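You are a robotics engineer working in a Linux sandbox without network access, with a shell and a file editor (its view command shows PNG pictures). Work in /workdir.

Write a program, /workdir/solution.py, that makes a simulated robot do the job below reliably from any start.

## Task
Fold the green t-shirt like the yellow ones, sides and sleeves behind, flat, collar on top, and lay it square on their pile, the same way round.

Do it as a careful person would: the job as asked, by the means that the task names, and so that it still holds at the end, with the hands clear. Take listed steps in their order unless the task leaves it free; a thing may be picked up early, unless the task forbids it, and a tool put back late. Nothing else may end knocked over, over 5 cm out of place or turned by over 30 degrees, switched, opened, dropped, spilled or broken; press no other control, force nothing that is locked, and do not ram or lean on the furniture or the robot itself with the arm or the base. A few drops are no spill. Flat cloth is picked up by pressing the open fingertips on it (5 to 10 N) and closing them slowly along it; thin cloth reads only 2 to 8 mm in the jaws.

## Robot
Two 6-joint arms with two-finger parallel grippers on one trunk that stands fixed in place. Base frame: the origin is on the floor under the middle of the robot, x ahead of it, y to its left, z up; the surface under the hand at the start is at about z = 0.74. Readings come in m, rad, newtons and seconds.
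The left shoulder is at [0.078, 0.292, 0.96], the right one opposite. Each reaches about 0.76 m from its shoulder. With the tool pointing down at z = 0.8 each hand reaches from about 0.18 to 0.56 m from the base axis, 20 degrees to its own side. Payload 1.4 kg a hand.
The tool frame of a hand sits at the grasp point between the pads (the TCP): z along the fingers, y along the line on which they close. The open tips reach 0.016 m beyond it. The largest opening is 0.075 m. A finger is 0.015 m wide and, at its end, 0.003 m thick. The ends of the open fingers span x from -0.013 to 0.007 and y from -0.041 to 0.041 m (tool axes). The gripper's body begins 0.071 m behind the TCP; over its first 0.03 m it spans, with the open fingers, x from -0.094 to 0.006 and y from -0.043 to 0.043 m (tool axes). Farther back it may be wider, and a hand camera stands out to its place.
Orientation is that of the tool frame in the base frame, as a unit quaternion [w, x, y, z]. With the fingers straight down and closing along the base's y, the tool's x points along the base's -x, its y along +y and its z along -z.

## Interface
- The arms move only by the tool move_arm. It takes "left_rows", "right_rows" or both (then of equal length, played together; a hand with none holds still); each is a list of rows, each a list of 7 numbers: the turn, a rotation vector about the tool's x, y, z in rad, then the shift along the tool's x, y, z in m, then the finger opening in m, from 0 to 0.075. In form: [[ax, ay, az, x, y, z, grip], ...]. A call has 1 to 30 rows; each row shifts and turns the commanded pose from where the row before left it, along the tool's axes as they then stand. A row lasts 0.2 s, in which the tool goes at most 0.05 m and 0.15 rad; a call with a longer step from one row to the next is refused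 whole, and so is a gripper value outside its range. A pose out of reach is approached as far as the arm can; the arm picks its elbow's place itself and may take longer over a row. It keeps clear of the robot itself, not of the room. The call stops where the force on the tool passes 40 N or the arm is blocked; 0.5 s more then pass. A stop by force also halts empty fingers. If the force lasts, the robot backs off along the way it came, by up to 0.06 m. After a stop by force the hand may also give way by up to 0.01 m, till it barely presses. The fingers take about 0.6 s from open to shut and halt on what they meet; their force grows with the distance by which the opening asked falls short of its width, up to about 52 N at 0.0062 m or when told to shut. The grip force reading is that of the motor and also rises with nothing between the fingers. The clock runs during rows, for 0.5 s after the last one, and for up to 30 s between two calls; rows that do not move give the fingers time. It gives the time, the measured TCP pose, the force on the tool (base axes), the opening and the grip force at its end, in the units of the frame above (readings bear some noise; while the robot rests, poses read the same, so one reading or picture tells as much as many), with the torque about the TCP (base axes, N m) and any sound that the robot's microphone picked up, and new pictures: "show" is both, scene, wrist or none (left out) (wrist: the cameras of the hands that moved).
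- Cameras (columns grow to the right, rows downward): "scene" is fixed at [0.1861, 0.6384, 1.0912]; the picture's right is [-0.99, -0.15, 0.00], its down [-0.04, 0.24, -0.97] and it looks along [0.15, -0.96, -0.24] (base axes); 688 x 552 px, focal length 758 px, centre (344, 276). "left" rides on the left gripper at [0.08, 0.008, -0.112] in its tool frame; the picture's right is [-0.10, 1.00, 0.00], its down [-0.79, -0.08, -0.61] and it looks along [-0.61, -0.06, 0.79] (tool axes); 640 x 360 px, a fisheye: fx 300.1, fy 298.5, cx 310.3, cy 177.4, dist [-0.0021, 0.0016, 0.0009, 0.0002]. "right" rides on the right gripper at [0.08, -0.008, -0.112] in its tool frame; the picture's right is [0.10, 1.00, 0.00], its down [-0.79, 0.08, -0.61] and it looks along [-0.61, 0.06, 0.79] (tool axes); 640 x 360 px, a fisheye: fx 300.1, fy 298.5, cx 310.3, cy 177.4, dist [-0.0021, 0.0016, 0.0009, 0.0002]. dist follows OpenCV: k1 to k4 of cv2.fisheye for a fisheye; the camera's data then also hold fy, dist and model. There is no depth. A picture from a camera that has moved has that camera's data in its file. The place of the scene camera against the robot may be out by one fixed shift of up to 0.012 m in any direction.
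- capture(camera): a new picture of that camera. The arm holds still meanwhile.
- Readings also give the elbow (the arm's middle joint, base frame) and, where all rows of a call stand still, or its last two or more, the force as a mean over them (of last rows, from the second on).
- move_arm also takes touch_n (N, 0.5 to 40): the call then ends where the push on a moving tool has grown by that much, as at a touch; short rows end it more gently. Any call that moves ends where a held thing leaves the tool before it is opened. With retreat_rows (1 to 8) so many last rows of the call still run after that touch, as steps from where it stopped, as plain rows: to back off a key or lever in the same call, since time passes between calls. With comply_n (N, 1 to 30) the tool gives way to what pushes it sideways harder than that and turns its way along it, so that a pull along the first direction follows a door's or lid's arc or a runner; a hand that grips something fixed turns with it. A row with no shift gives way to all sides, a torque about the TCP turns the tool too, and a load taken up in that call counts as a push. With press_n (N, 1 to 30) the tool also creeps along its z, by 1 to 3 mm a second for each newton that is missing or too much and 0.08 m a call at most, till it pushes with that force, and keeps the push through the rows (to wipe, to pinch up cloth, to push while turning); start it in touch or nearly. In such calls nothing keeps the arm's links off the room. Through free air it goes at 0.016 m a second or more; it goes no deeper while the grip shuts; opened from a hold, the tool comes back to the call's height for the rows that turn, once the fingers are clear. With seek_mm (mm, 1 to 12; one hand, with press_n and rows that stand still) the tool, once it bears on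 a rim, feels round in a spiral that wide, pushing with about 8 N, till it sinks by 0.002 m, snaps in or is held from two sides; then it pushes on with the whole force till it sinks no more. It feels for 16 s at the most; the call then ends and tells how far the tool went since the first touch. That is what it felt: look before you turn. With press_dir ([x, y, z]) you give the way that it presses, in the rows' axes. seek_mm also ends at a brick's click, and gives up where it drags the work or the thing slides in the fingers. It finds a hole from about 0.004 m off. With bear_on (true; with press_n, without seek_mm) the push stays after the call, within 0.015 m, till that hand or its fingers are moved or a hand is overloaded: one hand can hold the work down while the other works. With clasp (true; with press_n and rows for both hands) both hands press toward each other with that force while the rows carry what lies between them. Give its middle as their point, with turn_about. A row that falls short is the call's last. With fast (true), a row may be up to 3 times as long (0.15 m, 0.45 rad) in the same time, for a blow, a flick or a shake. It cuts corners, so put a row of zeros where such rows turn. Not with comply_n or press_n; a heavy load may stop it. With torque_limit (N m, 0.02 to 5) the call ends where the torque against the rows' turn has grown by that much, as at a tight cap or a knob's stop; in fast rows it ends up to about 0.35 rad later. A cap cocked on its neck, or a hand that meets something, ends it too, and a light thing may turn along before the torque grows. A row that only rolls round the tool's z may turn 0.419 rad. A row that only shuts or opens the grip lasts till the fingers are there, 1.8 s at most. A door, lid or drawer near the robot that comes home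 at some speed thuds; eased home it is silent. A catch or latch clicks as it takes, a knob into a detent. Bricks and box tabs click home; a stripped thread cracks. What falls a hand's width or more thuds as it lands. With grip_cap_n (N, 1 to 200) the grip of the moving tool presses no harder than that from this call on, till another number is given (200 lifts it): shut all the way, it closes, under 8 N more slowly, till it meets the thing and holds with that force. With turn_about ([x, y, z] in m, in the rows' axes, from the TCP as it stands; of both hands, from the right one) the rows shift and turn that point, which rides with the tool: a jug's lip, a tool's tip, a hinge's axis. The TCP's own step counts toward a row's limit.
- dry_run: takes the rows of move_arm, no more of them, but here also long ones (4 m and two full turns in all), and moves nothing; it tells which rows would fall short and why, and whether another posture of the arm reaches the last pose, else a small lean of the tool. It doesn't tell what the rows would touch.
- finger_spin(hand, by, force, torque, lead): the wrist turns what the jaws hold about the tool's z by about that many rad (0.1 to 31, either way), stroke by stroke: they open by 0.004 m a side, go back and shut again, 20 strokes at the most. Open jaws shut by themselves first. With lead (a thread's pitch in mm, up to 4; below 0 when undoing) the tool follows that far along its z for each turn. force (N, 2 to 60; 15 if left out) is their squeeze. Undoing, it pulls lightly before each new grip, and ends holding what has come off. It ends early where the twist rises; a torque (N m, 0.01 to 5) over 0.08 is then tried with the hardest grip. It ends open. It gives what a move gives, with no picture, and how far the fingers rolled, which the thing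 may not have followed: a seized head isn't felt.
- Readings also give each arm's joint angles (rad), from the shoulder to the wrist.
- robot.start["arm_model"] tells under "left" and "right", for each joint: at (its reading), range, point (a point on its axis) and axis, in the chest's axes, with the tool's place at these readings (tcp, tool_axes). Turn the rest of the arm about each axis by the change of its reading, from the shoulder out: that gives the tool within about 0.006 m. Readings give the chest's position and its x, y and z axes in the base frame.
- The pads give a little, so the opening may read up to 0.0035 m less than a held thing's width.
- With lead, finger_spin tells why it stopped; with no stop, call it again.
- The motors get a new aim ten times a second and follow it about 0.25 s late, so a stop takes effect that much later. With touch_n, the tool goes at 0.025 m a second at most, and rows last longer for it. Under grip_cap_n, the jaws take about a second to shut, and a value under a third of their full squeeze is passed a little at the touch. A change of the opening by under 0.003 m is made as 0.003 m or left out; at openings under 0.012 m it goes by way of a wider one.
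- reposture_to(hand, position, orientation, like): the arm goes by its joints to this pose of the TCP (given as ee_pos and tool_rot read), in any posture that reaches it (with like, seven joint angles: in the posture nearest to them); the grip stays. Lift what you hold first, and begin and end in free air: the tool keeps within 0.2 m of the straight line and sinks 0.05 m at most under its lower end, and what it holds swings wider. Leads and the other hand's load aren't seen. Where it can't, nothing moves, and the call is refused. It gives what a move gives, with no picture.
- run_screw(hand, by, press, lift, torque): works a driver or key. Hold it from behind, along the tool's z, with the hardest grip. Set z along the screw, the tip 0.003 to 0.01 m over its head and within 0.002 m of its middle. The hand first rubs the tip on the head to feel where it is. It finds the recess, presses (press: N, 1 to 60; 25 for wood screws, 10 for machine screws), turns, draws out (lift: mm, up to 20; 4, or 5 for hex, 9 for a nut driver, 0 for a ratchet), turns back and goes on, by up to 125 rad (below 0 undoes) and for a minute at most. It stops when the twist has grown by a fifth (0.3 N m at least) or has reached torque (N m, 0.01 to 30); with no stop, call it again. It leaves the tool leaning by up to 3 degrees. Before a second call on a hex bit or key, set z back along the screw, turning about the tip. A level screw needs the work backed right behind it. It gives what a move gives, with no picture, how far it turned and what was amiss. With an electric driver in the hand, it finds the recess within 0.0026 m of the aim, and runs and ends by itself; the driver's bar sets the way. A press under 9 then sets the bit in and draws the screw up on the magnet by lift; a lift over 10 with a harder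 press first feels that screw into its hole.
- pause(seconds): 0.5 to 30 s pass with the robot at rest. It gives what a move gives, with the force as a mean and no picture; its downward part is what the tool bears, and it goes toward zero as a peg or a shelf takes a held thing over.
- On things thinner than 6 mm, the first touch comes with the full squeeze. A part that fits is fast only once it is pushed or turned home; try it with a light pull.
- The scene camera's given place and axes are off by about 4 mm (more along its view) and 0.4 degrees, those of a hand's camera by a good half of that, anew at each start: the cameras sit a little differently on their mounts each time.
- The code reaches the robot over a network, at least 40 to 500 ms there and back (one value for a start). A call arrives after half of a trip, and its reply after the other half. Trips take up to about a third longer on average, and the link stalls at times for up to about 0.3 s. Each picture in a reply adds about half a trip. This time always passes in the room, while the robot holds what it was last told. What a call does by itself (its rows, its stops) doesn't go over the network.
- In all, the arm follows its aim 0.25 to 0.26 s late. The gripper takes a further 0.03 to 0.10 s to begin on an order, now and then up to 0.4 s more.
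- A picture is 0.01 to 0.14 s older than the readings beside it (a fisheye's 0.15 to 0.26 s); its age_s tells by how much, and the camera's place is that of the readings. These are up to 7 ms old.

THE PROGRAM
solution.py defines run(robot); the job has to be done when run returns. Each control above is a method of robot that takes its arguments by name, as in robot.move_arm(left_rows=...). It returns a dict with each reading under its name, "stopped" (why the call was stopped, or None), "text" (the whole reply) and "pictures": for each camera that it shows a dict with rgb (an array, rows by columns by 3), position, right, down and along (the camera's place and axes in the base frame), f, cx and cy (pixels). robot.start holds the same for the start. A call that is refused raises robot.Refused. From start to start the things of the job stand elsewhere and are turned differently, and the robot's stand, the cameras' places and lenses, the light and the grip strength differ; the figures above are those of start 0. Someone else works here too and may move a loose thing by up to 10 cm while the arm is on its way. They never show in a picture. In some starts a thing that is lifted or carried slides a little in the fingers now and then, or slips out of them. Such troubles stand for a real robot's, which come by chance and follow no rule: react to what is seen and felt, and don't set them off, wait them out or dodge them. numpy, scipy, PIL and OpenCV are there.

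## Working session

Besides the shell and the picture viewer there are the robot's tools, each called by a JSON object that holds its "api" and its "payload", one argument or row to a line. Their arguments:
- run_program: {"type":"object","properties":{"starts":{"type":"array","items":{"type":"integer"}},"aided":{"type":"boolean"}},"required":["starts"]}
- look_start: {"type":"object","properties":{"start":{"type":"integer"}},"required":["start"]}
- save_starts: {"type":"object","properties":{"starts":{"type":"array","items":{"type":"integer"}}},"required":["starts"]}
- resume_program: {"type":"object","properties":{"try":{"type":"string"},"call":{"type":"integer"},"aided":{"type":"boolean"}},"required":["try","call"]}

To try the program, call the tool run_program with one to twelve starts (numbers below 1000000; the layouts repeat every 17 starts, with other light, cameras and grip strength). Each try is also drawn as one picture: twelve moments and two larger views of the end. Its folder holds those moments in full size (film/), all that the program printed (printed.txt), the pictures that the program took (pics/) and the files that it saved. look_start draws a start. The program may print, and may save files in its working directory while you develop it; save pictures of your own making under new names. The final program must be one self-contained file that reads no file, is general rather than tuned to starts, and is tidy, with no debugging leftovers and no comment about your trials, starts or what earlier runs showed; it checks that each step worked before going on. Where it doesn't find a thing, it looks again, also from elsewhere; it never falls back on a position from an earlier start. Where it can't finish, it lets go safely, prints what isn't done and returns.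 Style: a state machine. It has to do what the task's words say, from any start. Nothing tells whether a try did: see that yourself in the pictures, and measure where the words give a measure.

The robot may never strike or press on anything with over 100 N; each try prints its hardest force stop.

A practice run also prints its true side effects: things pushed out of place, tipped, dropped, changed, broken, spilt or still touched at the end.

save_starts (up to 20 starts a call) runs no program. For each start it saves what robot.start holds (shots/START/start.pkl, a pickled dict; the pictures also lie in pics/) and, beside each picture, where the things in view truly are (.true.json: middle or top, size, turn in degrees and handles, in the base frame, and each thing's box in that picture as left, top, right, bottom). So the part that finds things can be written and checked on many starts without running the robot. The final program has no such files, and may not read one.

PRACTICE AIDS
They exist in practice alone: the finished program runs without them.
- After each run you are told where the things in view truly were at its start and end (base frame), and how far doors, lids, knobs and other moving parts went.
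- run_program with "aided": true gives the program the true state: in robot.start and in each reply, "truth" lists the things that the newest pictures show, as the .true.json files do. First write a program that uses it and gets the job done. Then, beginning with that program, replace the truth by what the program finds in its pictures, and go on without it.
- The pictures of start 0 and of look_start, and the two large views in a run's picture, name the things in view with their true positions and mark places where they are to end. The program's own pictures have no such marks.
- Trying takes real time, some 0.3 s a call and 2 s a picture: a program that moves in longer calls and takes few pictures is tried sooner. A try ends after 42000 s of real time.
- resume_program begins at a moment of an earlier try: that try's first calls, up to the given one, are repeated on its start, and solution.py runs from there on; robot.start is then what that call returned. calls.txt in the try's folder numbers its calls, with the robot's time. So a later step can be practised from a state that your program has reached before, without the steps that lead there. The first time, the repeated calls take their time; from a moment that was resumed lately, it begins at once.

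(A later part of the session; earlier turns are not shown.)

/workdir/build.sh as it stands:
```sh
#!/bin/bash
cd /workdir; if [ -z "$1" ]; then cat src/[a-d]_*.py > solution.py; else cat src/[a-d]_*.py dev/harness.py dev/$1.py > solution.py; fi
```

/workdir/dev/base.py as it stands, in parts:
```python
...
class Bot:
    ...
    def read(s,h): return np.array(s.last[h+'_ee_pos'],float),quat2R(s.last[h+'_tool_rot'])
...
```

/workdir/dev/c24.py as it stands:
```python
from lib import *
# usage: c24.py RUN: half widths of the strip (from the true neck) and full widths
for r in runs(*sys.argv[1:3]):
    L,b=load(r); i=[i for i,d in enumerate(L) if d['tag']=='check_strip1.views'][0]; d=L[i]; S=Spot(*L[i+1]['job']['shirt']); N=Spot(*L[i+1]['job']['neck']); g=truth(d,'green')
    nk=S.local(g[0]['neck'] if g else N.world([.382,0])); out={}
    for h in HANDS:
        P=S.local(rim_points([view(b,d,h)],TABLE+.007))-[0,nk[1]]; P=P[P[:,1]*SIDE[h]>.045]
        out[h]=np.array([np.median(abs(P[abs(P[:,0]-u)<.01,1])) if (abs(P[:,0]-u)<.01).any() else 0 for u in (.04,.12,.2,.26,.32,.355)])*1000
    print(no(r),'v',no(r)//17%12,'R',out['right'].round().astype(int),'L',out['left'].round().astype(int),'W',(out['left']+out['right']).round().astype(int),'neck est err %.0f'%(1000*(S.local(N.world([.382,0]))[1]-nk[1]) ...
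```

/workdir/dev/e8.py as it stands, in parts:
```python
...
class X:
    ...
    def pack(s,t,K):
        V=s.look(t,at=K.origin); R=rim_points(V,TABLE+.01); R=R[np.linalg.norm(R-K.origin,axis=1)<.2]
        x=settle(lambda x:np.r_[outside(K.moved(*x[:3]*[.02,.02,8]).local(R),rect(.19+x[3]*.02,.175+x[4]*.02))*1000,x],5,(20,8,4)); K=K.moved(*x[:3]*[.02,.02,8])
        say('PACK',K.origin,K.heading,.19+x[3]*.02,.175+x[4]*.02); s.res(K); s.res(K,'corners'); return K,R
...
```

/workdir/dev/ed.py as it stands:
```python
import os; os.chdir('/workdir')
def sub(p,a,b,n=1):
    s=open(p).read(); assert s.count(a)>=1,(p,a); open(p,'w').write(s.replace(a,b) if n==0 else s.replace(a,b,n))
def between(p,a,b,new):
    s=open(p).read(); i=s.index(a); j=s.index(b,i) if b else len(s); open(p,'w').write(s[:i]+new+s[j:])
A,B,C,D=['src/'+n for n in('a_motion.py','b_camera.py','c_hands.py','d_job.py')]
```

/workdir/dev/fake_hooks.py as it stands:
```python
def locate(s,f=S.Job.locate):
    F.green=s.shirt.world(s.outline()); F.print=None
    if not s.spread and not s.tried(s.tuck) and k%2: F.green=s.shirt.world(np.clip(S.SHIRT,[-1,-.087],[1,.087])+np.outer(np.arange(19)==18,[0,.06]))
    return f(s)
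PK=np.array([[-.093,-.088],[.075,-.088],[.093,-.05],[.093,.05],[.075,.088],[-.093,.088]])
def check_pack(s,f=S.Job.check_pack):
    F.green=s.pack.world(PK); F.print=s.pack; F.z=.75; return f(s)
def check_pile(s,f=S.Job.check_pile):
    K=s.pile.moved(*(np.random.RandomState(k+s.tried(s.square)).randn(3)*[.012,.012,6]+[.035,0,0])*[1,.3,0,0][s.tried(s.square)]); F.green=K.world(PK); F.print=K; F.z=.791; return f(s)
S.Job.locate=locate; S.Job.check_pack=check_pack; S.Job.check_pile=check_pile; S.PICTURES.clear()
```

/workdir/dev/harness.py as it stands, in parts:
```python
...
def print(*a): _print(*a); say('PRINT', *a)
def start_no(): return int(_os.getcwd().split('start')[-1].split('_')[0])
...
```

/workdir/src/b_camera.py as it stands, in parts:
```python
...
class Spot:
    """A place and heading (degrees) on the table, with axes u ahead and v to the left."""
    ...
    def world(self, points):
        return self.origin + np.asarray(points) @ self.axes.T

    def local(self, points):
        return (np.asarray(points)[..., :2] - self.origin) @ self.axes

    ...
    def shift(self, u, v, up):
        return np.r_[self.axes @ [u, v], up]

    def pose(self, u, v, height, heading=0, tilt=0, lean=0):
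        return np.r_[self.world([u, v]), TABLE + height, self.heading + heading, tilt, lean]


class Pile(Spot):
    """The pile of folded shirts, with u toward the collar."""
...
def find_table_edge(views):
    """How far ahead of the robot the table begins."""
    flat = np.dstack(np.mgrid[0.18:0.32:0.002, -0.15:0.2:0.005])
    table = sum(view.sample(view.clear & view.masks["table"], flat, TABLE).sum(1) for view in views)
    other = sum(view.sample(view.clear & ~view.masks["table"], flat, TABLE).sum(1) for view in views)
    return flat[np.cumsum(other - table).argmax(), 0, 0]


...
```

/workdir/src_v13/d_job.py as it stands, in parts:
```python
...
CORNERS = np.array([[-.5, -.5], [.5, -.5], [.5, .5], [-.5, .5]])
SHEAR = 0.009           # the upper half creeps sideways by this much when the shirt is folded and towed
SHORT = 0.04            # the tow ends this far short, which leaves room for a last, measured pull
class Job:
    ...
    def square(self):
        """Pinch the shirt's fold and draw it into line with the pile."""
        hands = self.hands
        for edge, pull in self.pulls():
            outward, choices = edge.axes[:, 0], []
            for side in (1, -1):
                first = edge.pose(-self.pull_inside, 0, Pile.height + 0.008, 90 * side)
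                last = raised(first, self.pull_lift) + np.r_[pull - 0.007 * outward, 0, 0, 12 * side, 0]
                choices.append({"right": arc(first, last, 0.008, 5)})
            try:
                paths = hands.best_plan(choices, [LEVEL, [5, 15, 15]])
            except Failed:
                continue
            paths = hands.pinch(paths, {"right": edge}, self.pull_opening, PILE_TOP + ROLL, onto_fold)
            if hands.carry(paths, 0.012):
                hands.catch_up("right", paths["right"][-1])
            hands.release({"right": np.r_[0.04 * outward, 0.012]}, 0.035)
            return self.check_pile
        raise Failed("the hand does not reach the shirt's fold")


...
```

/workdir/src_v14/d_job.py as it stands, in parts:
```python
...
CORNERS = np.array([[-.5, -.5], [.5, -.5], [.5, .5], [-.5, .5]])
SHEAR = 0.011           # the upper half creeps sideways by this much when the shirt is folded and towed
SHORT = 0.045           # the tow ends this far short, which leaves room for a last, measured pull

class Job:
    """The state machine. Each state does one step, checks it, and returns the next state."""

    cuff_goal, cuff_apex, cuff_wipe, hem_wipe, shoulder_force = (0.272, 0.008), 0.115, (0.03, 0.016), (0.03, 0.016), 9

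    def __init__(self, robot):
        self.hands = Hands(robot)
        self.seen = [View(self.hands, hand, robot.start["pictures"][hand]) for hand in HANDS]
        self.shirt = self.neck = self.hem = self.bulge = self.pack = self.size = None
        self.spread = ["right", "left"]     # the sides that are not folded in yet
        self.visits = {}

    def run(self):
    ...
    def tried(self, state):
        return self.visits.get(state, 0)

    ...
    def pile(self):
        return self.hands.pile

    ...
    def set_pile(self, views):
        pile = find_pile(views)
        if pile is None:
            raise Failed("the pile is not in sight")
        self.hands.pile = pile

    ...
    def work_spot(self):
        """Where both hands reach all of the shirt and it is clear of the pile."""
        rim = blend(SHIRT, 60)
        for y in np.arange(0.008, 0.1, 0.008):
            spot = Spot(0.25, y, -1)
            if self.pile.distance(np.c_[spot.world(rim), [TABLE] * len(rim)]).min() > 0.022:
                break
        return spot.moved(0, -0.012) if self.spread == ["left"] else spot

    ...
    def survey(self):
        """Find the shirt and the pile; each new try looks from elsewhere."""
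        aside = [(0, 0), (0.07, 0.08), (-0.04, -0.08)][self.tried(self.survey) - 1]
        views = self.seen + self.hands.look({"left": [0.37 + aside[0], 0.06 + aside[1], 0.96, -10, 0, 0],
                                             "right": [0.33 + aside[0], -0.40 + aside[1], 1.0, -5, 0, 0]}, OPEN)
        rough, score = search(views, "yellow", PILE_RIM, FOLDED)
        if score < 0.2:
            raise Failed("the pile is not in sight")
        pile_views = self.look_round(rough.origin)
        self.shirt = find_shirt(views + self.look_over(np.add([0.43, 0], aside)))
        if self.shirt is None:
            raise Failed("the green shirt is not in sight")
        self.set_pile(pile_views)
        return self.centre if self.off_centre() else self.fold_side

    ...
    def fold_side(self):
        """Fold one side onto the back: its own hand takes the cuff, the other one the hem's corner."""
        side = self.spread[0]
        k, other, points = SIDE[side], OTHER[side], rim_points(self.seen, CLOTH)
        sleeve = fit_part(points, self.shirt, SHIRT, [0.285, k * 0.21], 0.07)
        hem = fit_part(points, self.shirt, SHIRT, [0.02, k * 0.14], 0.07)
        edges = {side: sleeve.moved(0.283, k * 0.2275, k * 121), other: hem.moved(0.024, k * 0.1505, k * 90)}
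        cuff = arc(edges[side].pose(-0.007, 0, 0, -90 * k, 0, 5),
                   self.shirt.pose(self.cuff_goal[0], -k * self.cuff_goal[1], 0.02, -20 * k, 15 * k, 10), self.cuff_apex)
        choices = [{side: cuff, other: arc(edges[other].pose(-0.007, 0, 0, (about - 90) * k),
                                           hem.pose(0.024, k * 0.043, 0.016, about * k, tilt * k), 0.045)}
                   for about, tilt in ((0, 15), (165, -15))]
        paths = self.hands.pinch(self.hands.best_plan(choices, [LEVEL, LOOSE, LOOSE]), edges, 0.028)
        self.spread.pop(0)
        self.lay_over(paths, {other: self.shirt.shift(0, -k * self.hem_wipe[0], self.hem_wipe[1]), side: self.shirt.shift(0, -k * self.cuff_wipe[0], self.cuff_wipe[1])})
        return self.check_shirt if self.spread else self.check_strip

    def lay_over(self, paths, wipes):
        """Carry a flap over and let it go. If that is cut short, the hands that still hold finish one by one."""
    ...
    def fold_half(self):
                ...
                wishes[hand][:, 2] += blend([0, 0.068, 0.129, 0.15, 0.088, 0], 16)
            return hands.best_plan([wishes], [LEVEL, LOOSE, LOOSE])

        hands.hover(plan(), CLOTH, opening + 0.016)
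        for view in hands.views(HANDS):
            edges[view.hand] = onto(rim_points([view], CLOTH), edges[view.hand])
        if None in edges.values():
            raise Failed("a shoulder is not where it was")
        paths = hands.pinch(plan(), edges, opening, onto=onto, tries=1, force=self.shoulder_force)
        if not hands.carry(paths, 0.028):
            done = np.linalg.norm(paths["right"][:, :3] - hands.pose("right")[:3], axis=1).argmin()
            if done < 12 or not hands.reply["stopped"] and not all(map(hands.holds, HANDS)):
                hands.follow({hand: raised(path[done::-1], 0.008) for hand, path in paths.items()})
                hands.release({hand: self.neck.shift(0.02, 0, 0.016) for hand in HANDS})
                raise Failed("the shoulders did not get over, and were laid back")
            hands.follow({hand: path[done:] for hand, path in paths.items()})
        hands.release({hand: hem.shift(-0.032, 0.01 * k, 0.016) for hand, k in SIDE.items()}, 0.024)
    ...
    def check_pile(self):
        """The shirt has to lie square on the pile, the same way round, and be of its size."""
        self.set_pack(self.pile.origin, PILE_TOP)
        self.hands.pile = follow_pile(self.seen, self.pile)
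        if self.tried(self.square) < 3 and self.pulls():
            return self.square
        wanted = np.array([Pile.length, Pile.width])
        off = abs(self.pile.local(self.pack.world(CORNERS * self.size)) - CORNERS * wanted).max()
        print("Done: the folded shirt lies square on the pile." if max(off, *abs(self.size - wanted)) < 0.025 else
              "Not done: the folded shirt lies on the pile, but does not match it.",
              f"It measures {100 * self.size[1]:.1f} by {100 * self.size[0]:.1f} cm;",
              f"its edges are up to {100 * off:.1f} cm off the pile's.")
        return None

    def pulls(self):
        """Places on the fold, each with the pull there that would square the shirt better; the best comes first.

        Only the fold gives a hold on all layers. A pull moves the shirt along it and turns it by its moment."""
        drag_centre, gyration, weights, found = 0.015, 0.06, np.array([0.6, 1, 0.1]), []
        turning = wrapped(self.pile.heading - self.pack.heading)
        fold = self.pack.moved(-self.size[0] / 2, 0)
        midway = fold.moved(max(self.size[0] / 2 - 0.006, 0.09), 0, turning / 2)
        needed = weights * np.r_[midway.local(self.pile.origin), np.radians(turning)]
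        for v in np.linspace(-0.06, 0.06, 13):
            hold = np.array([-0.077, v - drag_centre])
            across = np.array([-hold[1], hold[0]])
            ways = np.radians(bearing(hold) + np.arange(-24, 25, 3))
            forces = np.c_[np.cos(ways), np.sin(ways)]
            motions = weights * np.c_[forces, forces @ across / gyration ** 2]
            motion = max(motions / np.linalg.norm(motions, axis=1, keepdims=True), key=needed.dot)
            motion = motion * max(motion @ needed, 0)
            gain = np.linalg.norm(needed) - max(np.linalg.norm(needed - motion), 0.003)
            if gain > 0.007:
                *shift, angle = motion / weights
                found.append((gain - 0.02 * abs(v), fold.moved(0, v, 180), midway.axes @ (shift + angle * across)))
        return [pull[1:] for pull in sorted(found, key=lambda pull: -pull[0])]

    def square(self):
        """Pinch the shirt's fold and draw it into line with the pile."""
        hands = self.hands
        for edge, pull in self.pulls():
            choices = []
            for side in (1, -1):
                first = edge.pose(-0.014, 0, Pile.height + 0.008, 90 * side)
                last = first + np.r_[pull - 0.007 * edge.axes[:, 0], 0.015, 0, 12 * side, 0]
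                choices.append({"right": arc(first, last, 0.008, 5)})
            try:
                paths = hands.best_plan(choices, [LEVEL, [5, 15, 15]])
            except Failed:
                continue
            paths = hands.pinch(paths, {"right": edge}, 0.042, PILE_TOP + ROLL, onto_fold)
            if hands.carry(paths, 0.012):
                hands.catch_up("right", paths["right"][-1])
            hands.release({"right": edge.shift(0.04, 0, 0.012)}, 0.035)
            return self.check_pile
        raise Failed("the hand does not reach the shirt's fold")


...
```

```bash
cd /workdir && python - <<'E'
exec(open('dev/ed.py').read())
sub(D,'''    cuff_goal, cuff_apex, cuff_wipe, hem_wipe, shoulder_force = (0.272, 0.008), 0.115, (0.03, 0.016), (0.03, 0.016), 9
''','''    pull_tilt, pull_inside, pull_opening = 12, 0.014, 0.042
''')
sub(D,'SHEAR = 0.011 ','SHEAR = 0.009 ')
sub(D,'SHORT = 0.045','SHORT = 0.042')
sub(D,"self.shirt.pose(self.cuff_goal[0], -k * self.cuff_goal[1], 0.02, -20 * k, 15 * k, 10), self.cuff_apex)","self.shirt.pose(0.273, -k * 0.011, 0.02, -20 * k, 15 * k, 10), 0.115)")
sub(D,"k * 0.043","k * 0.037")
sub(D,"self.lay_over(paths, {other: self.shirt.shift(0, -k * self.hem_wipe[0], self.hem_wipe[1]), side: self.shirt.shift(0, -k * self.cuff_wipe[0], self.cuff_wipe[1])})",
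      "self.lay_over(paths, dict.fromkeys([other, side], self.shirt.shift(0, -k * 0.03, 0.016)))")
sub(D,"force=self.shoulder_force","force=9")
sub(D,"self.shirt = self.neck = self.hem = self.bulge = self.pack = self.size = None","self.table_edge = self.shirt = self.neck = self.hem = self.bulge = self.pack = self.size = None")
sub(D,"spot = Spot(0.25, y, -1)","spot = Spot(np.clip(self.table_edge + 0.016, 0.25, 0.275), y, -1)")
sub(D,'"""Where both hands reach all of the shirt and it is clear of the pile."""','"""Where both hands reach all of the shirt, and it lies on the table and clear of the pile."""')
sub(D,"        self.set_pile(pile_views)\n","        self.table_edge = find_table_edge(self.seen)\n        self.set_pile(pile_views)\n")
between(D,"        if self.tried(self.square) < 3 and self.pulls():","        print(\"Done",'''        wanted = np.array([Pile.length, Pile.width])
        off = abs(self.pile.local(self.pack.world(CORNERS * self.size)) - CORNERS * wanted).max()
        if off > 0.015 and self.tried(self.square) < 3 and self.pulls():
            return self.square
''')
sub(D,"max(self.size[0] / 2 - 0.006, 0.09)","max(self.size[0] / 2 - 0.004, 0.092)")
sub(D,"if gain > 0.007:","if gain > 0.0035:")
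sub(D,"edge.pose(-0.014,","edge.pose(-self.pull_inside,")
sub(D,"0.015, 0, 12 * side, 0]","0.015, 0, self.pull_tilt * side, 0]")
sub(D,'{"right": edge}, 0.042,','{"right": edge}, self.pull_opening,')
E
cat > dev/e16.py <<'E'
class Trial(Job):
    def __init__(s,robot):
        super().__init__(robot); v=start_no()//17%12
        s.pull_tilt=[12,28][v%2]
        s.pull_inside,s.pull_opening=[(.014,.042),(.012,.036)][v//2%2]
E
./build.sh e16; python - <<'E'
lay=[10,9,1,6,7,12,8,4,14,10,15,13]
print([9180+17*v+l for v,l in enumerate(lay)])
E
(OMP_NUM_THREADS=1 timeout 550 python dev/fake.py 9190 9237 9277 2>&1 | grep -v ^Done | cut -c1-250) & (OMP_NUM_THREADS=1 timeout 550 python dev/fake.py 9303 9206 9380 2>&1 | grep -v ^Done | cut -c1-250); wait
```

```text
[9190, 9206, 9215, 9237, 9255, 9277, 9290, 9303, 9330, 9343, 9365, 9380]
9303 4 t=173 cpu=13 ["PRINT Done: the folded shirt lies square on the pile. It measures 17.9 by 18.8 cm; its edges are up to 0.6 cm off the pile's."] 
9206 9 t=155 cpu=11 ["PRINT Done: the folded shirt lies square on the pile. It measures 17.8 by 18.9 cm; its edges are up to 0.6 cm off the pile's."] fold_side2.best_plan:13.6
9380 13 t=158 cpu=13 ["PRINT Done: the folded shirt lies square on the pile. It measures 17.8 by 18.6 cm; its edges are up to 0.8 cm off the pile's."] 
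9190 10 t=139 cpu=12 ["PRINT Done: the folded shirt lies square on the pile. It measures 17.8 by 18.8 cm; its edges are up to 1.5 cm off the pile's."] fold_side2.best_plan:12.8 tow1:16.2
9237 6 t=175 cpu=13 ["PRINT Done: the folded shirt lies square on the pile. It measures 17.8 by 18.9 cm; its edges are up to 0.6 cm off the pile's."] square1.release:28.4 square2.release:30.6
9277 12 t=156 cpu=14 ["PRINT Done: the folded shirt lies square on the pile. It measures 17.9 by 18.8 cm; its edges are up to 1.7 cm off the pile's."] square1.release:inf
```

{"api": "run_program", "payload": {
  "starts": [9190,9206,9215,9237,9255,9277,9290,9303,9330,9343,9365,9380],
  "aided": true
}}

```text
start 9190: the program ran to its end; ended at 213 s after 96 calls; force stops 0; side effects: none; picture: runs/021_start9190/film.png
truly, at the start (base frame, m): green t-shirt middle [0.559, 0.112, 0.742], its own corners (two of the hem, then the upper outer ends) [[0.447, -0.116, 0.742], [0.308, 0.152, 0.743], [0.543, 0.363, 0.743], [0.755, -0.046, 0.743]], the middle of its top edge [0.719, 0.195, 0.742], 100% lying open; folded yellow t-shirt middle [0.418, -0.289, 0.77], turned -110.0 degrees; folded yellow t-shirt middle [0.421, -0.287, 0.75], turned -113.0 degrees
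truly, at the end (base frame, m): green t-shirt middle [0.402, -0.284, 0.794], its own corners (two of the hem, then the upper outer ends) [[0.461, -0.299, 0.789], [0.443, -0.35, 0.789], [0.424, -0.327, 0.796], [0.436, -0.31, 0.8]], the middle of its top edge [0.494, -0.321, 0.782], 29% lying open; folded yellow t-shirt middle [0.418, -0.289, 0.77], turned -110.0 degrees; folded yellow t-shirt middle [0.421, -0.287, 0.75], turned -113.0 degrees
Done: the folded shirt lies square on the pile. It measures 19.7 by 19.4 cm; its edges are up to 1.3 cm off the pile's.

start 9206: the program ran to its end; ended at 185 s after 83 calls; force stops 0; side effects: none; picture: runs/021_start9206/film.png
truly, at the start (base frame, m): green t-shirt middle [0.528, 0.131, 0.742], its own corners (two of the hem, then the upper outer ends) [[0.356, -0.057, 0.742], [0.297, 0.238, 0.742], [0.582, 0.377, 0.743], [0.672, -0.075, 0.743]], the middle of its top edge [0.704, 0.166, 0.742], 100% lying open; folded yellow t-shirt middle [0.39, -0.284, 0.77], turned -70.0 degrees; folded yellow t-shirt middle [0.392, -0.273, 0.75], turned -72.0 degrees
truly, at the end (base frame, m): green t-shirt middle [0.378, -0.291, 0.796], its own corners (two of the hem, then the upper outer ends) [[0.452, -0.268, 0.795], [0.46, -0.299, 0.797], [0.395, -0.338, 0.8], [0.41, -0.296, 0.803]], the middle of its top edge [0.472, -0.285, 0.791], 27% lying open; folded yellow t-shirt middle [0.39, -0.284, 0.77], turned -70.0 degrees; folded yellow t-shirt middle [0.392, -0.273, 0.75], turned -72.0 degrees
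Done: the folded shirt lies square on the pile. It measures 17.9 by 18.3 cm; its edges are up to 2.2 cm off the pile's.

start 9215: the program ran to its end; ended at 191 s after 88 calls; force stops 0; side effects: none; picture: runs/021_start9215/film.png
truly, at the start (base frame, m): green t-shirt middle [0.43, 0.004, 0.742], its own corners (two of the hem, then the upper outer ends) [[0.265, -0.19, 0.742], [0.196, 0.103, 0.742], [0.475, 0.251, 0.743], [0.581, -0.197, 0.743]], the middle of its top edge [0.605, 0.046, 0.742], 100% lying open; folded yellow t-shirt middle [0.322, -0.475, 0.77], turned -83.0 degrees; folded yellow t-shirt middle [0.327, -0.466, 0.75], turned -85.0 degrees
truly, at the end (base frame, m): green t-shirt middle [0.32, -0.468, 0.792], its own corners (two of the hem, then the upper outer ends) [[0.391, -0.43, 0.79], [0.394, -0.475, 0.79], [0.359, -0.43, 0.79], [0.324, -0.488, 0.792]], the middle of its top edge [0.419, -0.458, 0.781], 28% lying open; folded yellow t-shirt middle [0.322, -0.475, 0.77], turned -83.0 degrees; folded yellow t-shirt middle [0.327, -0.466, 0.75], turned -85.0 degrees
Done: the folded shirt lies square on the pile. It measures 18.1 by 19.7 cm; its edges are up to 1.5 cm off the pile's.

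start 9237: the program ran to its end; ended at 170 s after 83 calls; force stops 0; side effects: none; picture: runs/021_start9237/film.png
truly, at the start (base frame, m): green t-shirt middle [0.435, -0.015, 0.742], its own corners (two of the hem, then the upper outer ends) [[0.214, -0.141, 0.742], [0.248, 0.159, 0.742], [0.562, 0.203, 0.743], [0.509, -0.255, 0.743]], the middle of its top edge [0.614, -0.035, 0.742], 100% lying open; folded yellow t-shirt middle [0.31, -0.442, 0.77], turned -99.0 degrees; folded yellow t-shirt middle [0.314, -0.438, 0.75], turned -102.0 degrees
truly, at the end (base frame, m): green t-shirt middle [0.311, -0.435, 0.794], its own corners (two of the hem, then the upper outer ends) [[0.399, -0.437, 0.79], [0.393, -0.465, 0.79], [0.318, -0.403, 0.79], [0.319, -0.457, 0.793]], the middle of its top edge [0.407, -0.459, 0.784], 26% lying open; folded yellow t-shirt middle [0.31, -0.442, 0.77], turned -99.0 degrees; folded yellow t-shirt middle [0.314, -0.438, 0.75], turned -102.0 degrees
Done: the folded shirt lies square on the pile. It measures 17.1 by 18.8 cm; its edges are up to 1.5 cm off the pile's.

start 9255: the program ran to its end; ended at 167 s after 91 calls; force stops 0; side effects: none; picture: runs/021_start9255/film.png
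truly, at the start (base frame, m): green t-shirt middle [0.439, 0.062, 0.742], its own corners (two of the hem, then the upper outer ends) [[0.318, -0.161, 0.742], [0.19, 0.111, 0.742], [0.433, 0.313, 0.743], [0.629, -0.104, 0.743]], the middle of its top edge [0.602, 0.138, 0.742], 100% lying open; folded yellow t-shirt middle [0.379, -0.352, 0.77], turned -63.0 degrees; folded yellow t-shirt middle [0.381, -0.344, 0.75], turned -65.0 degrees
truly, at the end (base frame, m): green t-shirt middle [0.369, -0.35, 0.793], its own corners (two of the hem, then the upper outer ends) [[0.432, -0.278, 0.791], [0.44, -0.336, 0.789], [0.375, -0.324, 0.786], [0.353, -0.361, 0.794]], the middle of its top edge [0.46, -0.3, 0.786], 29% lying open; folded yellow t-shirt middle [0.379, -0.352, 0.77], turned -63.0 degrees; folded yellow t-shirt middle [0.381, -0.344, 0.75], turned -65.0 degrees
Done: the folded shirt lies square on the pile. It measures 19.2 by 19.6 cm; its edges are up to 0.8 cm off the pile's.

start 9277: the program ran to its end; ended at 196 s after 96 calls; force stops 0; side effects: none; picture: runs/021_start9277/film.png
truly, at the start (base frame, m): green t-shirt middle [0.449, -0.06, 0.742], its own corners (two of the hem, then the upper outer ends) [[0.257, -0.227, 0.742], [0.232, 0.073, 0.742], [0.53, 0.178, 0.743], [0.569, -0.281, 0.743]], the middle of its top edge [0.628, -0.045, 0.742], 100% lying open; folded yellow t-shirt middle [0.306, -0.401, 0.77], turned -78.0 degrees; folded yellow t-shirt middle [0.31, -0.392, 0.75], turned -80.0 degrees
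truly, at the end (base frame, m): green t-shirt middle [0.3, -0.397, 0.794], its own corners (two of the hem, then the upper outer ends) [[0.382, -0.374, 0.79], [0.386, -0.4, 0.79], [0.303, -0.38, 0.787], [0.311, -0.41, 0.798]], the middle of its top edge [0.397, -0.383, 0.786], 27% lying open; folded yellow t-shirt middle [0.306, -0.401, 0.77], turned -78.0 degrees; folded yellow t-shirt middle [0.31, -0.392, 0.75], turned -80.0 degrees
Done: the folded shirt lies square on the pile. It measures 17.9 by 18.7 cm; its edges are up to 1.8 cm off the pile's.

start 9290: the program ran to its end; ended at 172 s after 83 calls; force stops 0; side effects: none; picture: runs/021_start9290/film.png
truly, at the start (base frame, m): green t-shirt middle [0.491, -0.088, 0.742], its own corners (two of the hem, then the upper outer ends) [[0.313, -0.271, 0.742], [0.264, 0.026, 0.743], [0.552, 0.156, 0.743], [0.628, -0.299, 0.743]], the middle of its top edge [0.668, -0.058, 0.742], 100% lying open; folded yellow t-shirt middle [0.373, -0.429, 0.77], turned -98.0 degrees; folded yellow t-shirt middle [0.377, -0.425, 0.75], turned -101.0 degrees
truly, at the end (base frame, m): green t-shirt middle [0.368, -0.422, 0.793], its own corners (two of the hem, then the upper outer ends) [[0.454, -0.42, 0.79], [0.451, -0.46, 0.789], [0.374, -0.399, 0.79], [0.376, -0.442, 0.795]], the middle of its top edge [0.466, -0.432, 0.783], 28% lying open; folded yellow t-shirt middle [0.373, -0.429, 0.77], turned -98.0 degrees; folded yellow t-shirt middle [0.377, -0.425, 0.75], turned -101.0 degrees
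Done: the folded shirt lies square on the pile. It measures 18.4 by 19.3 cm; its edges are up to 1.2 cm off the pile's.

start 9303: the program ran to its end; ended at 143 s after 82 calls; force stops 0; side effects: none; picture: runs/021_start9303/film.png
truly, at the start (base frame, m): green t-shirt middle [0.407, 0.011, 0.742], its own corners (two of the hem, then the upper outer ends) [[0.191, -0.124, 0.742], [0.214, 0.176, 0.742], [0.525, 0.233, 0.743], [0.49, -0.227, 0.743]], the middle of its top edge [0.586, -0.003, 0.742], 100% lying open; folded yellow t-shirt middle [0.327, -0.398, 0.77], turned -76.0 degrees; folded yellow t-shirt middle [0.331, -0.388, 0.75], turned -79.0 degrees
truly, at the end (base frame, m): green t-shirt middle [0.33, -0.392, 0.793], its own corners (two of the hem, then the upper outer ends) [[0.394, -0.358, 0.789], [0.404, -0.387, 0.79], [0.348, -0.387, 0.79], [0.333, -0.411, 0.794]], the middle of its top edge [0.428, -0.368, 0.774], 29% lying open; folded yellow t-shirt middle [0.327, -0.398, 0.77], turned -76.0 degrees; folded yellow t-shirt middle [0.331, -0.388, 0.75], turned -79.0 degrees
Done: the folded shirt lies square on the pile. It measures 18.9 by 18.9 cm; its edges are up to 1.8 cm off the pile's.

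start 9330: the program ran to its end; ended at 176 s after 99 calls; force stops 0; side effects: none; picture: runs/021_start9330/film.png
truly, at the start (base frame, m): green t-shirt middle [0.423, 0.011, 0.742], its own corners (two of the hem, then the upper outer ends) [[0.19, -0.091, 0.742], [0.255, 0.203, 0.742], [0.571, 0.214, 0.743], [0.471, -0.236, 0.743]], the middle of its top edge [0.598, -0.028, 0.742], 100% lying open; folded yellow t-shirt middle [0.488, -0.454, 0.77], turned -114.0 degrees; folded yellow t-shirt middle [0.491, -0.452, 0.75], turned -116.0 degrees
truly, at the end (base frame, m): green t-shirt middle [0.486, -0.45, 0.793], its own corners (two of the hem, then the upper outer ends) [[0.556, -0.459, 0.79], [0.54, -0.504, 0.791], [0.513, -0.478, 0.788], [0.499, -0.461, 0.789]], the middle of its top edge [0.586, -0.48, 0.781], 30% lying open; folded yellow t-shirt middle [0.488, -0.454, 0.77], turned -114.0 degrees; folded yellow t-shirt middle [0.491, -0.452, 0.75], turned -116.0 degrees
fold_half: the fingers got no hold of the cloth
Done: the folded shirt lies square on the pile. It measures 20.0 by 20.1 cm; its edges are up to 1.2 cm off the pile's.

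start 9343: the program ran to its end; ended at 145 s after 83 calls; force stops 0; side effects: none; picture: runs/021_start9343/film.png
truly, at the start (base frame, m): green t-shirt middle [0.559, 0.112, 0.742], its own corners (two of the hem, then the upper outer ends) [[0.447, -0.116, 0.742], [0.308, 0.152, 0.743], [0.543, 0.363, 0.743], [0.755, -0.045, 0.743]], the middle of its top edge [0.719, 0.195, 0.742], 100% lying open; folded yellow t-shirt middle [0.418, -0.289, 0.77], turned -110.0 degrees; folded yellow t-shirt middle [0.421, -0.287, 0.75], turned -113.0 degrees
truly, at the end (base frame, m): green t-shirt middle [0.402, -0.286, 0.797], its own corners (two of the hem, then the upper outer ends) [[0.475, -0.31, 0.789], [0.462, -0.331, 0.79], [0.414, -0.324, 0.79], [0.395, -0.307, 0.799]], the middle of its top edge [0.493, -0.319, 0.782], 26% lying open; folded yellow t-shirt middle [0.418, -0.289, 0.77], turned -110.0 degrees; folded yellow t-shirt middle [0.421, -0.287, 0.75], turned -113.0 degrees
Done: the folded shirt lies square on the pile. It measures 18.0 by 18.8 cm; its edges are up to 2.2 cm off the pile's.

start 9365: the program ran to its end; ended at 159 s after 83 calls; force stops 0; side effects: none; picture: runs/021_start9365/film.png
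truly, at the start (base frame, m): green t-shirt middle [0.419, 0.014, 0.742], its own corners (two of the hem, then the upper outer ends) [[0.204, -0.122, 0.742], [0.225, 0.178, 0.743], [0.536, 0.236, 0.743], [0.504, -0.223, 0.743]], the middle of its top edge [0.598, 0.001, 0.742], 100% lying open; folded yellow t-shirt middle [0.39, -0.432, 0.77], turned -53.0 degrees; folded yellow t-shirt middle [0.39, -0.43, 0.75], turned -56.0 degrees
truly, at the end (base frame, m): green t-shirt middle [0.382, -0.432, 0.793], its own corners (two of the hem, then the upper outer ends) [[0.432, -0.368, 0.789], [0.454, -0.387, 0.79], [0.38, -0.437, 0.786], [0.39, -0.412, 0.786]], the middle of its top edge [0.463, -0.382, 0.792], 28% lying open; folded yellow t-shirt middle [0.39, -0.432, 0.77], turned -53.0 degrees; folded yellow t-shirt middle [0.39, -0.43, 0.75], turned -56.0 degrees
Done: the folded shirt lies square on the pile. It measures 18.4 by 19.0 cm; its edges are up to 0.9 cm off the pile's.

start 9380: the program ran to its end; ended at 216 s after 96 calls; force stops 0; side effects: none; picture: runs/021_start9380/film.png
truly, at the start (base frame, m): green t-shirt middle [0.501, -0.027, 0.742], its own corners (two of the hem, then the upper outer ends) [[0.343, -0.227, 0.742], [0.263, 0.064, 0.742], [0.536, 0.222, 0.743], [0.66, -0.222, 0.743]], the middle of its top edge [0.674, 0.021, 0.742], 100% lying open; folded yellow t-shirt middle [0.437, -0.449, 0.77], turned -77.0 degrees; folded yellow t-shirt middle [0.441, -0.439, 0.75], turned -79.0 degrees
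truly, at the end (base frame, m): green t-shirt middle [0.423, -0.451, 0.794], its own corners (two of the hem, then the upper outer ends) [[0.495, -0.413, 0.79], [0.509, -0.463, 0.79], [0.414, -0.429, 0.791], [0.457, -0.475, 0.795]], the middle of its top edge [0.523, -0.429, 0.783], 27% lying open; folded yellow t-shirt middle [0.437, -0.449, 0.77], turned -77.0 degrees; folded yellow t-shirt middle [0.441, -0.439, 0.75], turned -79.0 degrees
Done: the folded shirt lies square on the pile. It measures 16.7 by 19.4 cm; its edges are up to 1.5 cm off the pile's.
```

```bash
cd /workdir && cp -r src src_v15; cd dev; export OMP_NUM_THREADS=1; python res.py 021 | grep -v hand | cut -c1-150; python c24.py 021; python c14.py 021 all 6 check_pack1 'check_pile.' | tail -1; grep -E "STOP" ../runs/021_start*/say.txt | cut -c1-220
```

```text
9190 layout 10 v 0
   check_pile1 [[-47,-84],[125,-97],[126,89],[-37,66]] neck [114,-10] hem [98,-26] a2/-4 top 48 est [30,-1] 0 Y [0,0]+0 [2,3]-3
   check_pile2 [[-80,-80],[98,-89],[88,101],[-78,78]] neck [102,0] hem [66,-19] a2/-1 top 40 est [7,5] 3 Y [0,0]+0 [2,3]-3
   check_pile3 [[-104,-73],[69,-95],[75,99],[-92,87]] neck [82,-4] hem [44,-22] a-2/-4 top 42 est [-10,7] -1 Y [0,0]+0 [2,3]-3
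9206 layout 9 v 1
   check_pile1 [[-51,-66],[109,-59],[113,101],[-49,104]] neck [120,5] hem [104,9] a1/-0 top 39 est [26,21] 0 Y [0,0]+0 [6,10]-2
   check_pile2 [[-106,-76],[53,-95],[84,74],[-80,89]] neck [77,-29] hem [62,-22] a-6/-9 top 40 est [-8,-1] -7 Y [0,0]+0 [6,10]-2
9215 layout 1 v 2
   check_pile1 [[-49,-73],[126,-81],[113,84],[-57,93]] neck [122,3] hem [104,13] a-3/3 top 30 est [42,8] 2 Y [0,0]+0 [6,8]-2
   check_pile2 [[-79,-79],[96,-82],[78,93],[-91,86]] neck [98,5] hem [73,14] a1/4 top 31 est [13,5] 1 Y [0,0]+0 [6,8]-2
9237 layout 6 v 3
   check_pile1 [[-46,-72],[121,-69],[118,92],[-54,84]] neck [122,2] hem [111,7] a2/3 top 38 est [33,3] 2 Y [0,0]+0 [3,5]-3
   check_pile2 [[-80,-67],[88,-72],[95,85],[-79,85]] neck [98,-2] hem [86,5] a-1/-0 top 40 est [8,4] -1 Y [0,0]+0 [3,5]-3
9255 layout 7 v 4
   check_pile1 [[-63,-79],[109,-86],[113,78],[-53,96]] neck [118,-5] hem [96,4] a-4/-3 top 39 est [22,-1] -5 Y [0,0]+0 [5,6]-2
   check_pile2 [[-85,-80],[88,-74],[83,93],[-89,92]] neck [96,10] hem [71,14] a1/1 top 37 est [0,5] 0 Y [0,0]+0 [5,6]-2
9277 layout 12 v 5
   check_pile1 [[-55,-58],[122,-76],[123,82],[-41,87]] neck [123,-7] hem [112,-7] a-4/-6 top 37 est [38,7] -2 Y [0,0]+0 [6,8]-2
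   check_pile2 [[-86,-63],[90,-80],[86,88],[-82,79]] neck [98,1] hem [85,-1] a-1/-1 top 36 est [11,6] 1 Y [0,0]+0 [6,8]-2
   check_pile3 [[-86,-67],[82,-82],[91,74],[-87,81]] neck [93,-1] hem [79,-3] a-4/1 top 37 est [5,6] -1 Y [0,0]+0 [6,8]-2
9290 layout 8 v 6
   check_pile1 [[-55,-76],[107,-78],[111,88],[-59,80]] neck [118,6] hem [106,-3] a1/1 top 33 est [30,1] 2 Y [0,0]+0 [3,5]-3
   check_pile2 [[-85,-72],[82,-74],[80,90],[-92,84]] neck [93,10] hem [80,0] a1/3 top 31 est [4,5] 1 Y [0,0]+0 [3,5]-3
9303 layout 4 v 7
   check_pile1 [[-56,-76],[119,-85],[130,68],[-40,91]] neck [121,-10] hem [102,-4] a-5/-5 top 36 est [32,1] -4 Y [0,0]+0 [6,9]-3
   check_pile2 [[-76,-77],[104,-74],[98,84],[-78,88]] neck [105,5] hem [76,7] a-0/1 top 35 est [10,4] 0 Y [0,0]+0 [6,9]-3
9330 layout 14 v 8
   check_pile1 [[-41,-80],[130,-89],[144,64],[-39,92]] neck [120,0] hem [108,-13] a-6/-1 top 31 est [42,1] -3 Y [0,0]+0 [2,3]-2
   check_pile2 [[-80,-81],[95,-83],[86,87],[-95,85]] neck [100,16] hem [66,-1] a0/5 top 32 est [9,5] 1 Y [0,0]+0 [2,3]-2
9343 layout 10 v 9
   check_pile1 [[-45,-76],[118,-59],[94,108],[-41,62]] neck [112,27] hem [94,12] a12/-2 top 59 est [24,16] 6 Y [0,0]+0 [2,3]-3
   check_pile2 [[-103,-75],[69,-91],[74,82],[-68,67]] neck [81,-3] hem [58,-12] a-0/-14 top 49 est [-7,3] -6 Y [0,0]+0 [2,3]-3
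9365 layout 15 v 10
   check_pile1 [[-52,-76],[118,-86],[123,80],[-49,91]] neck [121,-7] hem [107,8] a-4/-1 top 37 est [34,-1] 0 Y [0,0]+0 [1,2]-3
   check_pile2 [[-85,-75],[83,-86],[83,88],[-86,89]] neck [88,-4] hem [75,12] a-2/0 top 37 est [3,2] 0 Y [0,0]+0 [1,2]-3
9380 layout 13 v 11
   check_pile1 [[-54,-65],[120,-71],[128,86],[-47,87]] neck [126,0] hem [110,-4] a-1/-3 top 33 est [39,7] 0 Y [0,0]+0 [6,9]-2
   check_pile2 [[-84,-64],[88,-78],[90,90],[-84,84]] neck [103,6] hem [83,1] a-1/0 top 36 est [13,8] 0 Y [0,0]+0 [6,9]-2
   check_pile3 [[-98,-74],[69,-83],[76,84],[-102,72]] neck [88,0] hem [66,-4] a1/2 top 39 est [-2,2] 1 Y [0,0]+0 [6,9]-2
9190 v 0 R [77 90 95 96 96 95] L [83 91 97 97 98 95] W [160 181 192 193 194 190] neck est err 4
9206 v 1 R [ 92  94 102 103 103 100] L [ 0 61 70 73 70 66] W [ 92 154 172 176 173 166] neck est err -4
9215 v 2 R [77 86 86 84 79 74] L [90 96 97 95 92 89] W [166 182 184 179 171 163] neck est err 5
9237 v 3 R [73 81 82 81 85 79] L [72 77 80 82 80 73] W [145 157 161 163 164 152] neck est err -1
9255 v 4 R [83 89 89 86 84 78] L [84 92 94 95 90 83] W [168 181 184 181 173 161] neck est err -3
9277 v 5 R [71 77 78 78 75 70] L [82 87 88 88 84 79] W [153 164 166 166 159 149] neck est err 5
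9290 v 6 R [77 85 87 88 88 84] L [69 75 78 80 76 65] W [146 160 165 167 164 148] neck est err -5
9303 v 7 R [77 85 89 86 80 74] L [75 79 83 85 83 78] W [152 164 172 171 163 152] neck est err -1
9330 v 8 R [75 85 86 82 77 69] L [84 84 82 78 70 73] W [159 169 168 160 147 142] neck est err -2
9343 v 9 R [73 76 84 85 82 78] L [74 84 93 90 87 85] W [147 161 176 176 170 163] neck est err 4
9365 v 10 R [77 84 89 90 87 79] L [75 79 85 82 76 71] W [153 163 174 172 163 150] neck est err -2
9380 v 11 R [77 81 84 83 83 81] L [84 88 89 87 82 76] W [161 169 173 170 165 157] neck est err 1
../runs/021_start9277/say.txt:  STOP square1.release None ["right hand out of re: row 8 (row 8: the arm would meet the robot's body; short by 0.001 m and 0.052 rad)"]
../runs/021_start9277/say.txt:  STOP square1.release.rise None ["right hand out of re: row 1 (row 1: the arm would meet the robot's body; short by 0.02 m and 0.035 rad)"]
```

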